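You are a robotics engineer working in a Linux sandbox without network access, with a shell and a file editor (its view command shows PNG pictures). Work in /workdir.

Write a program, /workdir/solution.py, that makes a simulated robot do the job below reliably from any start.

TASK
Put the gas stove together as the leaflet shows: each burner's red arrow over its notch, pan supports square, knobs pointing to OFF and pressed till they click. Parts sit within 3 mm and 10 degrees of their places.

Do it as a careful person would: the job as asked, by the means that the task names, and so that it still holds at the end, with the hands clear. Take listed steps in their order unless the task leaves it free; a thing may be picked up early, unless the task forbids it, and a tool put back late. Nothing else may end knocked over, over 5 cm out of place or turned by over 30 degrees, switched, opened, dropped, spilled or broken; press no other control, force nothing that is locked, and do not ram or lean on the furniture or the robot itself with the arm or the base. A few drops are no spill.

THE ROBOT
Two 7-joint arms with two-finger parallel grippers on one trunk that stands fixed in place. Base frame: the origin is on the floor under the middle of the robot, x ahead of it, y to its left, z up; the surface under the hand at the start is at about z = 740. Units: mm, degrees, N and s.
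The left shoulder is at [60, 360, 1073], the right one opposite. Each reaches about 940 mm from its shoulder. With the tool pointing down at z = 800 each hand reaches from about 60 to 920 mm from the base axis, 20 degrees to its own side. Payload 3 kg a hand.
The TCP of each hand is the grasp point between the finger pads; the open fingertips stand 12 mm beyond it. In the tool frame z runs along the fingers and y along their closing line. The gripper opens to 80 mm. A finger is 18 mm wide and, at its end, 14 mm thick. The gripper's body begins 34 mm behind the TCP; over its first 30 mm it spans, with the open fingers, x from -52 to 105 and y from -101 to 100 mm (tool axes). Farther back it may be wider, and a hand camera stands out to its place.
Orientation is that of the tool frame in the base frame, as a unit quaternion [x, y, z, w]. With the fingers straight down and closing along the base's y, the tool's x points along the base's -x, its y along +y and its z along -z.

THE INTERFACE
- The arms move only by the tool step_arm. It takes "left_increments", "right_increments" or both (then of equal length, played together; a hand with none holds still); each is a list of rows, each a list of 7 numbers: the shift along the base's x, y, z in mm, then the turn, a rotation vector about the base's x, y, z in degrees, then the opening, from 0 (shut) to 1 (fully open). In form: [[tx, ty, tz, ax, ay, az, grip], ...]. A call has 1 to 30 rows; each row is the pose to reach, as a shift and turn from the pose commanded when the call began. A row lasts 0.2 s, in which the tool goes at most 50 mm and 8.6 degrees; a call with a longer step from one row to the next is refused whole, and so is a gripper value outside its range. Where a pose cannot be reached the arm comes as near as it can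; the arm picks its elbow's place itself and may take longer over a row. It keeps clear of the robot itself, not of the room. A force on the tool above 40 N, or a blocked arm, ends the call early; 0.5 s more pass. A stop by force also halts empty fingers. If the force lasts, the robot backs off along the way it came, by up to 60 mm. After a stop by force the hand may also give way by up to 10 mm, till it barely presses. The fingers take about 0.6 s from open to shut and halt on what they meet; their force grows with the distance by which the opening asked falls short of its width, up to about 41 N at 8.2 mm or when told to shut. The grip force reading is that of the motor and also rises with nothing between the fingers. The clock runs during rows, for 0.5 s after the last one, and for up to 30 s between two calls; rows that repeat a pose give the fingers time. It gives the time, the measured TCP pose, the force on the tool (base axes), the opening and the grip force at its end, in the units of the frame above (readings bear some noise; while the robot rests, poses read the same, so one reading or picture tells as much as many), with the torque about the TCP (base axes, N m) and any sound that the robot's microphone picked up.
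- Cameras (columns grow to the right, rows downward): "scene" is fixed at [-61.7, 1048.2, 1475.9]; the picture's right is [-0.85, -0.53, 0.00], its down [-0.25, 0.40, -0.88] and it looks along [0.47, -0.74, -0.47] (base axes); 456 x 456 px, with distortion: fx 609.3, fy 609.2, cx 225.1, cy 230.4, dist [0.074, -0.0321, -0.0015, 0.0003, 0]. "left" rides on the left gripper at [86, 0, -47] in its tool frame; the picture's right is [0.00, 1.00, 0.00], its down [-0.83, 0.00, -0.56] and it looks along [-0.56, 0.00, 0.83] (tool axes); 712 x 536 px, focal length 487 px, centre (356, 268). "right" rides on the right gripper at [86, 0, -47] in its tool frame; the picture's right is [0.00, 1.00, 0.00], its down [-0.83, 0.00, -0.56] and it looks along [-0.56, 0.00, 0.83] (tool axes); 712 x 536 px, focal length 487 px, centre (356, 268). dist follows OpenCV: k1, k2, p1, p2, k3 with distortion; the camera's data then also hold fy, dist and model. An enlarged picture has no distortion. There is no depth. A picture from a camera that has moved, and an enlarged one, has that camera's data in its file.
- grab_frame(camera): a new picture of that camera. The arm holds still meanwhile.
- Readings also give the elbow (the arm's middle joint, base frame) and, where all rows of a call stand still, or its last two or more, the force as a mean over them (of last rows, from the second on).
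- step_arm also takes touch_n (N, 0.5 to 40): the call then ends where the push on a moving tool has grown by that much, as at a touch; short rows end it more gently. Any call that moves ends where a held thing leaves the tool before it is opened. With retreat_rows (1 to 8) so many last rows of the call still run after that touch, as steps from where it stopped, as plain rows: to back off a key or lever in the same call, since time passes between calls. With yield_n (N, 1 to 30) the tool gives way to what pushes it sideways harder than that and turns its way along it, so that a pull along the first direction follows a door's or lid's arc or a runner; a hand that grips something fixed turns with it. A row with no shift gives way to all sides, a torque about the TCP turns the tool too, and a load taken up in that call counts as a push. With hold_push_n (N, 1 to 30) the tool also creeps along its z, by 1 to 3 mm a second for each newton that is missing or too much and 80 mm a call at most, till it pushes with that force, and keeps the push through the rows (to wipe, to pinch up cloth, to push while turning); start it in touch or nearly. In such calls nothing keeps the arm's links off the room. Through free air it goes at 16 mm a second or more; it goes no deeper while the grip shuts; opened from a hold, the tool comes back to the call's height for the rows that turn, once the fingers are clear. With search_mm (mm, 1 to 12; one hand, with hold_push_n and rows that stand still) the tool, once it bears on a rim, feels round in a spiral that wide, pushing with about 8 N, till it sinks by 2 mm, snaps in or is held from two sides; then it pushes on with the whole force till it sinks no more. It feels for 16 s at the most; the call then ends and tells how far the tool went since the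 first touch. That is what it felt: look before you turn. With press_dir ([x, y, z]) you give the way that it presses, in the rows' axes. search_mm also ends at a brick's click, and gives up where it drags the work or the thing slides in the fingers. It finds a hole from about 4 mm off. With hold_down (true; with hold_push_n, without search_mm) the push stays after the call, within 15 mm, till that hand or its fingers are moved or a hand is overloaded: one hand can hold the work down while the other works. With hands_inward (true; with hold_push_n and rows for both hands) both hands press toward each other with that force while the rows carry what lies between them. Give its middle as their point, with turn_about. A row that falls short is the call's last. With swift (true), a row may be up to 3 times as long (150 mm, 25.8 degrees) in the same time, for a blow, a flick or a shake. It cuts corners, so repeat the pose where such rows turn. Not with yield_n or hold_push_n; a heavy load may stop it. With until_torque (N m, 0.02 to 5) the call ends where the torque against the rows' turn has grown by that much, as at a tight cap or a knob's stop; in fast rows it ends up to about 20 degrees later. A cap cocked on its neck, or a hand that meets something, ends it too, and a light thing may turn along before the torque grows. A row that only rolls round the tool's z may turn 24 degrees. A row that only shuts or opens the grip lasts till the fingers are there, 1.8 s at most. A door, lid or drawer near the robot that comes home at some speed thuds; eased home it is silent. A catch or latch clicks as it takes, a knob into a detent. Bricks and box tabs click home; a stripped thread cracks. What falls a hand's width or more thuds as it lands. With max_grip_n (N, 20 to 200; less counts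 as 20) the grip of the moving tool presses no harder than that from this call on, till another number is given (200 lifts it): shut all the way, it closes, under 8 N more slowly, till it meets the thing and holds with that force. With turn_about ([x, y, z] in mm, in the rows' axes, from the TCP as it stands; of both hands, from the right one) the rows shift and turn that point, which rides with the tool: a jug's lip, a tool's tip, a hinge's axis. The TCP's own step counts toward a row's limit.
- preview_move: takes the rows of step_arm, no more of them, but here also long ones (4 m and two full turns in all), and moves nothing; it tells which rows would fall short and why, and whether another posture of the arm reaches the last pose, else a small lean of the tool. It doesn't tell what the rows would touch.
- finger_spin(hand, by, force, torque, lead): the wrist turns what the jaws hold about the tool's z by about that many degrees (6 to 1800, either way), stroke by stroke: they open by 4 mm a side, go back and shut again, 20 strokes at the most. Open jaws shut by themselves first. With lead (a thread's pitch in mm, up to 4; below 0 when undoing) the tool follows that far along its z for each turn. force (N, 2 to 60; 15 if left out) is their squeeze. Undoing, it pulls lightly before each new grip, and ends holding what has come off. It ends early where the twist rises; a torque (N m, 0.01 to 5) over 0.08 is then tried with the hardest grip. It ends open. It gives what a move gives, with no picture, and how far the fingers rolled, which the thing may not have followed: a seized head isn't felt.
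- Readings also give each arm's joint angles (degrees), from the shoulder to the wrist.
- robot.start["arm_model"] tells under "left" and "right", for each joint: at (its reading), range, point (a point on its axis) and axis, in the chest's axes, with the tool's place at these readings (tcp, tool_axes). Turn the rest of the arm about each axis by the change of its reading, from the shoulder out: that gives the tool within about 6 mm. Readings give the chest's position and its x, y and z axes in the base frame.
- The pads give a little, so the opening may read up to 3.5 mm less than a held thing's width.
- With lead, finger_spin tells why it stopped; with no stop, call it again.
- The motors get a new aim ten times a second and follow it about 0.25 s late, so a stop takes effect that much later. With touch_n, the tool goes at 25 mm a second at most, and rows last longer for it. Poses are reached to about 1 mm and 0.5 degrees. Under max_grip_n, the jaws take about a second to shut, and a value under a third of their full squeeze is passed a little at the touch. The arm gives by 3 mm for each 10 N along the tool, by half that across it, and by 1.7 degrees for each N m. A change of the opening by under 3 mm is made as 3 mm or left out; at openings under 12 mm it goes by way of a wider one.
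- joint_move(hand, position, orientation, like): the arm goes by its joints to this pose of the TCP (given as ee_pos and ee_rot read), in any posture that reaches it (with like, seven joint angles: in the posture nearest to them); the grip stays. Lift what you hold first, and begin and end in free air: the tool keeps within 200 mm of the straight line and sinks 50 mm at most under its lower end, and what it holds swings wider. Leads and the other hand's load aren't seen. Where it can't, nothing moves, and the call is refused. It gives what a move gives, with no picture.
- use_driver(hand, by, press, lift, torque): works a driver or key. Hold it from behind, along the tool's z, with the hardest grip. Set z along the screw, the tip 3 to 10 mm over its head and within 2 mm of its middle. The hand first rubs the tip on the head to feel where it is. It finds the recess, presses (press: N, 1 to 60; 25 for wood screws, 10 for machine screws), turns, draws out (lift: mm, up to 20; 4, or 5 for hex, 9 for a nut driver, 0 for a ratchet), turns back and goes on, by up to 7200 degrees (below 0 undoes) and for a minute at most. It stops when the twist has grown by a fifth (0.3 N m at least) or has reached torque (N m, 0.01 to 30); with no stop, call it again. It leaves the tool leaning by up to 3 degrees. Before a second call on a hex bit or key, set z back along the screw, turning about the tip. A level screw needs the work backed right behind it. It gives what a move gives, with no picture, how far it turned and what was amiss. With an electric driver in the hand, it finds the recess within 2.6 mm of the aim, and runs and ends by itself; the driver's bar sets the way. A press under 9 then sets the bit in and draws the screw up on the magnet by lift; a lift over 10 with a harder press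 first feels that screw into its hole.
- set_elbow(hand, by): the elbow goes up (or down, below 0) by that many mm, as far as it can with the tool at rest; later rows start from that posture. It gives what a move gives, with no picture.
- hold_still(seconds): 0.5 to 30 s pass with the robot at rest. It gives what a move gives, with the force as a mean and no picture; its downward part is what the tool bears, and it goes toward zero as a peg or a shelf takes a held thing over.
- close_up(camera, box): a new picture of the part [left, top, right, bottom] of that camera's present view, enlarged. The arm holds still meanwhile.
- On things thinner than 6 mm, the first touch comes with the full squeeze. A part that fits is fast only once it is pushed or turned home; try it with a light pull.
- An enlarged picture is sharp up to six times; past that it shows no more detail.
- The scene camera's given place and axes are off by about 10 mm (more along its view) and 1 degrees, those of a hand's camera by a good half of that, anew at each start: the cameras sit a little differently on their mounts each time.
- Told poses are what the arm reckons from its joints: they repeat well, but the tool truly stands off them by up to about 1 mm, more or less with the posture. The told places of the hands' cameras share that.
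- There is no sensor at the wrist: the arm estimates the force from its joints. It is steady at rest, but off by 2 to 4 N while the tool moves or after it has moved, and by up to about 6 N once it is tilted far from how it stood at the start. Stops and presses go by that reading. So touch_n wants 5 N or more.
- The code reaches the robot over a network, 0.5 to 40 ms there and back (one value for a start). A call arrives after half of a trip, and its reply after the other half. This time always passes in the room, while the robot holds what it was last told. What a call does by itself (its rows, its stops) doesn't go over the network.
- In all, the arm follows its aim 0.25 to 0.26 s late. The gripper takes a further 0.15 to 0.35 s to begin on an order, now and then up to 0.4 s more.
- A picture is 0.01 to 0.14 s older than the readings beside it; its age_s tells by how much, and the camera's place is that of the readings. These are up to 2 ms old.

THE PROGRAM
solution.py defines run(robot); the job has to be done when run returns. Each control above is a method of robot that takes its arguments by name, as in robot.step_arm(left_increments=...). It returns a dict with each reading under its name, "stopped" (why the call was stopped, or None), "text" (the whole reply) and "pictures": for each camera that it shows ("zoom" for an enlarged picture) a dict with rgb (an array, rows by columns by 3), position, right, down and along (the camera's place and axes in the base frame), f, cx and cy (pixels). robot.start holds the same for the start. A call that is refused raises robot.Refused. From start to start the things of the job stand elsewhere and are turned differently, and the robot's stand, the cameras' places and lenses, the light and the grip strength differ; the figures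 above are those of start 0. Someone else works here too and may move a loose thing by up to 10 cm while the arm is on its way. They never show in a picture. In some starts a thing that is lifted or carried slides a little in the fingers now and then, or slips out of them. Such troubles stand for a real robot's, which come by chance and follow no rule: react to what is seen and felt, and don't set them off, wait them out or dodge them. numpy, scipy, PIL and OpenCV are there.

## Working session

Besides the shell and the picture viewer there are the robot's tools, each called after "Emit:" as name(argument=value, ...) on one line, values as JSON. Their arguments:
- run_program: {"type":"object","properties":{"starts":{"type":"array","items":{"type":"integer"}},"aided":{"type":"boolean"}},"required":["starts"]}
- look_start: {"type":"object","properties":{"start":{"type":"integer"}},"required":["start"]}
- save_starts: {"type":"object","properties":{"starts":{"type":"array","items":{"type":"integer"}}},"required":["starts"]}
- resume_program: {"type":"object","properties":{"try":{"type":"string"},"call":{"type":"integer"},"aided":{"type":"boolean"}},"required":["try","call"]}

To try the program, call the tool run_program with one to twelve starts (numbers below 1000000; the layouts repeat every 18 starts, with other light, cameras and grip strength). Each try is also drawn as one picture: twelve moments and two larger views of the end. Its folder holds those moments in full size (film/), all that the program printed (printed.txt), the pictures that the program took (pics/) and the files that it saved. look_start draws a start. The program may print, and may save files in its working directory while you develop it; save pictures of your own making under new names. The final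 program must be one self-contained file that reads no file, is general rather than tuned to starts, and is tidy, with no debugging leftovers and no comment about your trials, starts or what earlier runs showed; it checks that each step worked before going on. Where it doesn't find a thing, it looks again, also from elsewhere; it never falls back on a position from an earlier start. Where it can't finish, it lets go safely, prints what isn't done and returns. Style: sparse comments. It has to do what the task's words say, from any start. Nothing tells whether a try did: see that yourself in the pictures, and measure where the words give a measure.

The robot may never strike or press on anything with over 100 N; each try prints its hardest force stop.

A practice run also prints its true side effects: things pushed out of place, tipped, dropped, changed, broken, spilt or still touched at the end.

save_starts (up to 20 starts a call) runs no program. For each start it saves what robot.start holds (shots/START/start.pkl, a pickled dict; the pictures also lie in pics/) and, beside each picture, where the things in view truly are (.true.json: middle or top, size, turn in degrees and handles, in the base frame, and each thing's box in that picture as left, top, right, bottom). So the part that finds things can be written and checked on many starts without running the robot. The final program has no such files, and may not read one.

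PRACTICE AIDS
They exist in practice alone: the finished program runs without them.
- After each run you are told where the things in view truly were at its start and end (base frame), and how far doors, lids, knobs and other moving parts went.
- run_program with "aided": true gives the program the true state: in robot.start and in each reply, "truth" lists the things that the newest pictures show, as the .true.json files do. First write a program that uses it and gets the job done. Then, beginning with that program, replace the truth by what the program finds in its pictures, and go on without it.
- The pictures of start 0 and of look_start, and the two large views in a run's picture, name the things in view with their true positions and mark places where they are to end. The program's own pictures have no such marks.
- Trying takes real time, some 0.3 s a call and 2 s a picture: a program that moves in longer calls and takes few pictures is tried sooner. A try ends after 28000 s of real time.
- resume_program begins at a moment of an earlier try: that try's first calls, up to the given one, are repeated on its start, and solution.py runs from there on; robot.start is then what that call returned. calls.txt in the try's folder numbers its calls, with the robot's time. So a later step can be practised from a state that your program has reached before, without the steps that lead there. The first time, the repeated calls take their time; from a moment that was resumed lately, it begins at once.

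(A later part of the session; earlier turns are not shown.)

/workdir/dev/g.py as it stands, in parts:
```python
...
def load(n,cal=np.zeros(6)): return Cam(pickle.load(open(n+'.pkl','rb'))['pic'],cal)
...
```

```bash
cd /workdir && grep -hE "preview|choose|WRIST|STOP" runs/011_start[123]/printed.txt | grep -B1 -A1 -E "preview|WRIST|STOP" | cut -c1-330 | head -50; python3 - <<'E'
import json,glob,collections
c=collections.Counter()
for s in range(18):
    T={}
    for f in glob.glob('shots/%d/pics/*.true.json'%s):
        for t in json.load(open(f))['things']: T[(t['name'],tuple(t['centre']))]=t
    for t in T.values(): c[t['name']]+=1
    st=[t for t in T.values() if t['name']=='gas stove'][0]
    o=[st['centre'][0]-107,st['centre'][1]]
    print(s,o,st['yaw'],' '.join('%s(%d,%d)'%(t['name'].replace('brass ','').replace('burner drip ','').replace('gas ','').replace('pan ','')[:2],t['centre'][0]-o[0],t['centre'][1]-o[1]) for t in T.values() if t is not st))
print(c)
E
```

```text
 228 167   choose small burner -1
 228 168    preview right hand would fall short: row 7, 8 (row 7: joint 7 at its end (1 is at the shoulder); short by 7.0 mm and 30.0 degrees; another posture of the arm reaches the last pose)
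 228 169    preview right hand would fall short: row 10, 11 (row 10: joint 7 at its end (1 is at the shoulder); short by 5.0 mm and 20.0 degrees; another posture of the arm reaches the last pose)
 228 170   choose -> (small burner[414.5 -329.2 739.7 y-25.2 l0.0] right <0.0 0.0 26.0 y170 p-8 r0> <0.0 0.0 26.0 y170 p-8 r0> [672.4 -228.5 815.4 y-179.8 l0.0])
--
 372 281   choose knob 1
 372 282    preview left hand would fall short: row 7, 8, 9, 10, 11 (row 7: the arm would meet the other arm; short by 20.0 mm and 2.0 degrees; another posture of the arm reaches the last pose)
 372 283    preview left hand would fall short: row 7, 8, 9, 10, 11 (row 7: the arm would meet the other arm; short by 19.0 mm and 2.0 degrees; another posture of the arm reaches the last pose)
 372 284    preview left hand would fall short: row 7, 8, 9, 10, 11 (row 7: the arm would meet the other arm; short by 19.0 mm and 2.0 degrees; another posture of the arm reaches the last pose)
 372 285    preview left hand would fall short: row 7, 8, 9, 10, 11 (row 7: the arm would meet the other arm; short by 19.0 mm and 2.0 degrees; another posture of the arm reaches the last pose)
 372 286    preview left hand would fall short: row 7, 8, 9, 10, 11 (row 7: the arm would meet the other arm; short by 20.0 mm and 2.0 degrees; another posture of the arm reaches the last pose)
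 372 287   choose -> (knob[459.2 -256.8 738.5 y-14.3 l0.0] right <0.0 0.0 23.0 y40 p8 r0> <0.0 0.0 23.0 y40 p8 r0> [594.3 -167.4 809.7 y-0.0 l0.0])
--
 346 258   choose knob 1
 346 259    preview left hand would fall short: row 4, 5, 6, 7, 8, 9, 10, 11 (row 4: joint 7 at its end (1 is at the shoulder); short by 30.0 mm and 45.0 degrees; another posture of the arm reaches the last pose)
 346 260    preview left hand would fall short: row 4, 5, 6, 7, 8, 9, 10, 11 (row 4: joint 7 at its end (1 is at the shoulder); short by 35.0 mm and 56.0 degrees; no clear posture reaches the last pose from here; it does with the tool turned by [0.0, -14.0, -4.0] degrees about th
 346 261   choose -> (knob[550.6 -133.1 739.7 y-96.4 l0.0] right <0.0 0.0 23.0 y80 p-8 r0> <0.0 0.0 23.0 y80 p-8 r0> [644.7 -66.9 810.9 y-0.0 l0.0])
 405 310   choose knob -1
 405 311    preview left hand would fall short: row 3, 4, 5, 6, 7, 8, 9, 10, 11 (row 3: the arm would meet the other arm; short by 109.0 mm and 5.0 degrees; no clear posture reaches the last pose from here)
 405 312    preview left hand would fall short: row 3, 4, 5, 6, 7, 8, 9, 10, 11 (row 3: the arm would meet the other arm; short by 113.0 mm and 4.0 degrees; no clear posture reaches the last pose from here)
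 405 313    preview left hand would fall short: row 3, 4, 5, 6, 7, 8, 9, 10, 11 (row 3: the arm would meet the other arm; short by 113.0 mm and 3.0 degrees; no clear posture reaches the last pose from here)
 405 314    preview left hand would fall short: row 3, 4, 5, 6, 7, 8, 9, 10, 11 (row 3: the arm would meet the other arm; short by 113.0 mm and 4.0 degrees; no clear posture reaches the last pose from here)
 405 315    preview left hand would fall short: row 3, 4, 5, 6, 7, 8, 9, 10, 11 (row 3: the arm would meet the other arm; short by 113.0 mm and 5.0 degrees; no clear posture reaches the last pose from here)
 405 316    preview left hand would fall short: row 3, 4, 5, 6, 7, 8, 9, 10, 11 (row 3: the arm would meet the other arm; short by 109.0 mm and 3.0 degrees; no clear posture reaches the last pose from here)
 405 317    preview left hand would fall short: row 3, 4, 5, 6, 7, 8, 9, 10, 11 (row 3: the arm would meet the other arm; short by 94.0 mm and 4.0 degrees; no clear posture reaches the last pose from here)
 405 318    preview left hand would fall short: row 3, 4, 5, 6, 7, 8, 9, 10, 11 (row 3: the arm would meet the other arm; short by 93.0 mm and 5.0 degrees; no clear posture reaches the last pose from here)
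 405 319    preview left hand would fall short: row 3, 4, 5, 6, 7, 8, 9, 10, 11 (row 3: the arm would meet the other arm; short by 113.0 mm and 4.0 degrees; no clear posture reaches the last pose from here; it does with the tool turned by [-13.0, -26.0, 9.0] degrees about the bas
 405 320    preview left hand would fall short: row 3, 4, 5, 6, 7, 8, 9, 10, 11 (row 3: the arm would meet the other arm; short by 113.0 mm and 5.0 degrees; no clear posture reaches the last pose from here)
 405 321    preview left hand would fall short: row 3, 4, 5, 6, 7, 8, 9, 10, 11 (row 3: the arm would meet the other arm; short by 116.0 mm and 4.0 degrees; no clear posture reaches the last pose from here)
 405 322    preview left hand would fall short: row 3, 4, 5, 6, 7, 8, 9, 10, 11 (row 3: the arm would meet the other arm; short by 58.0 mm and 4.0 degrees; no clear posture reaches the last pose from here)
 408 324   choose knob -1
 408 325    preview left hand would fall short: row 3, 4, 5, 6, 7, 8, 9, 10, 11 (row 3: the arm would meet the other arm; short by 64.0 mm and 3.0 degrees; no clear posture reaches the last pose from here)
 408 326    preview left hand would fall short: row 3, 4, 5, 6, 7, 8, 9, 10, 11 (row 3: the arm would meet the other arm; short by 70.0 mm and 3.0 degrees; no clear posture reaches the last pose from here)
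 408 327    preview left hand would fall short: row 3, 4, 5, 6, 7, 8, 9, 10, 11 (row 3: the arm would meet the other arm; short by 76.0 mm and 2.0 degrees; no clear posture reaches the last pose from here; it does with the tool turned by [-13.0, -26.0, 6.0] degrees about the base
 408 328    preview left hand would fall short: row 3, 4, 5, 6, 7, 8, 9, 10, 11 (row 3: the arm would meet the other arm; short by 76.0 mm and 2.0 degrees; no clear posture reaches the last pose from here; it does with the tool turned by [-17.0, -24.0, 3.0] degrees about the base
 408 329    preview left hand would fall short: row 3, 4, 5, 6, 7, 8, 9, 10, 11 (row 3: the arm would meet the other arm; short by 73.0 mm and 3.0 degrees; no clear posture reaches the last pose from here)
 408 330    preview left hand would fall short: row 3, 4, 5, 6, 7, 8, 9, 10, 11 (row 3: the arm would meet the other arm; short by 78.0 mm and 2.0 degrees; no clear posture reaches the last pose from here)
 408 331    preview left hand would fall short: row 3, 4, 5, 6, 7, 8, 9, 10, 11 (row 3: the arm would meet the other arm; short by 45.0 mm and 2.0 degrees; no clear posture reaches the last pose from here)
 408 332    preview left hand would fall short: row 3, 4, 5, 6, 7, 8, 9, 10, 11 (row 3: the arm would meet the other arm; short by 58.0 mm and 3.0 degrees; no clear posture reaches the last pose from here)
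 408 333    preview left hand would fall short: row 3, 4, 5, 6, 7, 8, 9, 10, 11 (row 3: the arm would meet the other arm; short by 65.0 mm and 2.0 degrees; no clear posture reaches the last pose from here; it does with the tool turned by [-13.0, -26.0, 9.0] degrees about the base
 408 334    preview left hand would fall short: row 3, 4, 5, 6, 7, 8, 9, 10, 11 (row 3: the arm would meet the other arm; short by 64.0 mm and 3.0 degrees; no clear posture reaches the last pose from here)
 408 335    preview left hand would fall short: row 3, 4, 5, 6, 7, 8, 9, 10, 11 (row 3: the arm would meet the other arm; short by 70.0 mm and 3.0 degrees; no clear posture reaches the last pose from here)
 408 336    preview left hand would fall short: row 3, 4, 5, 6, 7, 8, 9, 10, 11 (row 3: the arm would meet the other arm; short by 36.0 mm and 2.0 degrees; no clear posture reaches the last pose from here; it does with the tool turned by [-5.0, -27.0, 12.0] degrees about the base
 410 338   choose knob -1
 410 339    preview left hand would fall short: row 3, 4, 7, 8, 9, 10, 11 (row 3: the arm would meet the other arm; short by 20.0 mm and 1.0 degrees; no clear posture reaches the last pose from here; it does with the tool turned by [0.0, -29.0, 8.0] degrees about the base axes)
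 410 340    preview left hand would fall short: row 3, 4, 5, 7, 8, 9, 10, 11 (row 3: the arm would meet the other arm; short by 32.0 mm and 1.0 degrees; no clear posture reaches the last pose from here; it does with the tool turned by [5.0, -28.0, 8.0] degrees about the base axes
 410 341    preview left hand would fall short: row 3, 4, 5, 7, 8, 9, 10, 11 (row 3: the arm would meet the other arm; short by 42.0 mm and 1.0 degrees; no clear posture reaches the last pose from here; it does with the tool turned by [-6.0, -13.0, 3.0] degrees about the base axe
 410 342    preview left hand would fall short: row 3, 4, 5, 6, 7, 8, 9, 10, 11 (row 3: the arm would meet the other arm; short by 48.0 mm and 1.0 degrees; no clear posture reaches the last pose from here; it does with the tool turned by [5.0, -29.0, 4.0] degrees about the base a
 410 343    preview left hand would fall short: row 3, 4, 5, 6, 7, 8, 9, 10, 11 (row 3: the arm would meet the other arm; short by 44.0 mm and 2.0 degrees; no clear posture reaches the last pose from here; it does with the tool turned by [21.0, -21.0, 3.0] degrees about the base 
 410 344    preview left hand would fall short: row 3, 4, 5, 6, 7, 8, 9, 10, 11 (row 3: the arm would meet the other arm; short by 52.0 mm and 1.0 degrees; no clear posture reaches the last pose from here; it does with the tool turned by [10.0, -28.0, 4.0] degrees about the base 
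0 [545.0, -150.0] -90.0 ri(-8,462) la(-124,186) su(257,435) ri(-44,-383) sm(-116,-184) su(261,-362) kn(-100,-18) kn(-79,70) st(392,25)
1 [545.0, -100.0] -90.0 ri(-20,409) la(-123,155) su(237,379) ri(-37,-493) sm(-130,-229) su(232,-409) kn(-146,-124) kn(-106,36)
2 [595.0, -200.0] -90.0 ri(-89,405) la(-146,139) su(177,419) ri(33,-439) sm(-116,-181) su(326,-399) kn(-135,-57) kn(41,-310)
3 [645.0, -100.0] -90.0 ri(-73,385) la(-148,161) su(219,432) ri(-55,-500) sm(-178,-157) su(200,-383) kn(-95,-33) kn(-86,-125)
4 [595.0, -200.0] -90.0 ri(-9,413) la(-125,175) su(200,361) ri(-94,-448) sm(-98,-211) su(132,-466) kn(-127,52) kn(-96,-130)
5 [545.0, -150.0] -90.0 ri(-47,408) la(-118,200) su(190,367) ri(-50,-435) sm(-102,-218) su(181,-428) kn(-118,-12) kn(-91,-128)
6 [595.0, -100.0] -90.0 ri(-84,411) la(-110,208) su(151,404) ri(-63,-443) sm(-118,-205) su(158,-451) kn(-119,92) kn(-119,-16)
7 [595.0, -200.0] -90.0 ri(-103,436) la(-123,239) su(130,433) ri(-73,-445) sm(-109,-240) su(260,-458) kn(-126,16) kn(-98,85)
8 [545.0, -150.0] -90.0 ri(-23,399) la(-116,161) su(315,369) ri(-102,-373) sm(-90,-124) su(119,-462) kn(-172,-15) kn(-104,-5)
9 [645.0, -100.0] -90.0 ri(-79,403) la(-131,191) su(139,374) ri(28,-420) sm(-132,-200) su(267,-446) kn(-88,-58) kn(-123,46)
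10 [545.0, -150.0] -90.0 ri(-50,472) la(-153,199) su(182,375) ri(-80,-392) sm(-116,-210) su(142,-381) kn(-127,104) kn(-86,-118)
11 [545.0, -150.0] -90.0 ri(-10,401) la(-160,207) su(245,441) ri(-39,-485) sm(-89,-187) su(187,-400) kn(-134,53) kn(-115,-41)
12 [595.0, -200.0] -90.0 ri(-106,391) la(-107,180) su(116,420) ri(-28,-431) sm(-121,-214) su(193,-397) kn(-94,78) kn(-80,-12)
13 [595.0, -150.0] -90.0 ri(6,387) la(-122,194) su(227,374) ri(21,-407) sm(-123,-206) su(315,-396) kn(-92,53) kn(-132,-14)
14 [545.0, -150.0] -90.0 ri(-73,477) la(-116,249) su(217,410) ri(-62,-378) sm(-122,-199) su(137,-427) kn(-134,91) kn(-106,-18) st(386,-47)
15 [545.0, -200.0] -90.0 ri(-92,459) la(-124,212) su(182,445) ri(-66,-423) sm(-133,-216) su(197,-404) kn(-129,109) kn(-115,-17)
16 [545.0, -250.0] -90.0 ri(-70,469) la(-118,224) su(189,444) ri(-49,-474) sm(-140,-219) su(205,-442) kn(-135,40) kn(-76,-39) st(371,40)
17 [545.0, -150.0] -90.0 ri(-43,414) la(-98,198) su(187,451) ri(-25,-376) sm(-108,-152) su(210,-424) kn(-124,43) kn(-76,-23)
Counter({'burner drip ring': 36, 'pan support': 36, 'gas knob': 36, 'large brass burner': 18, 'small brass burner': 18, 'gas stove': 18, 'stove leaflet': 3})
```

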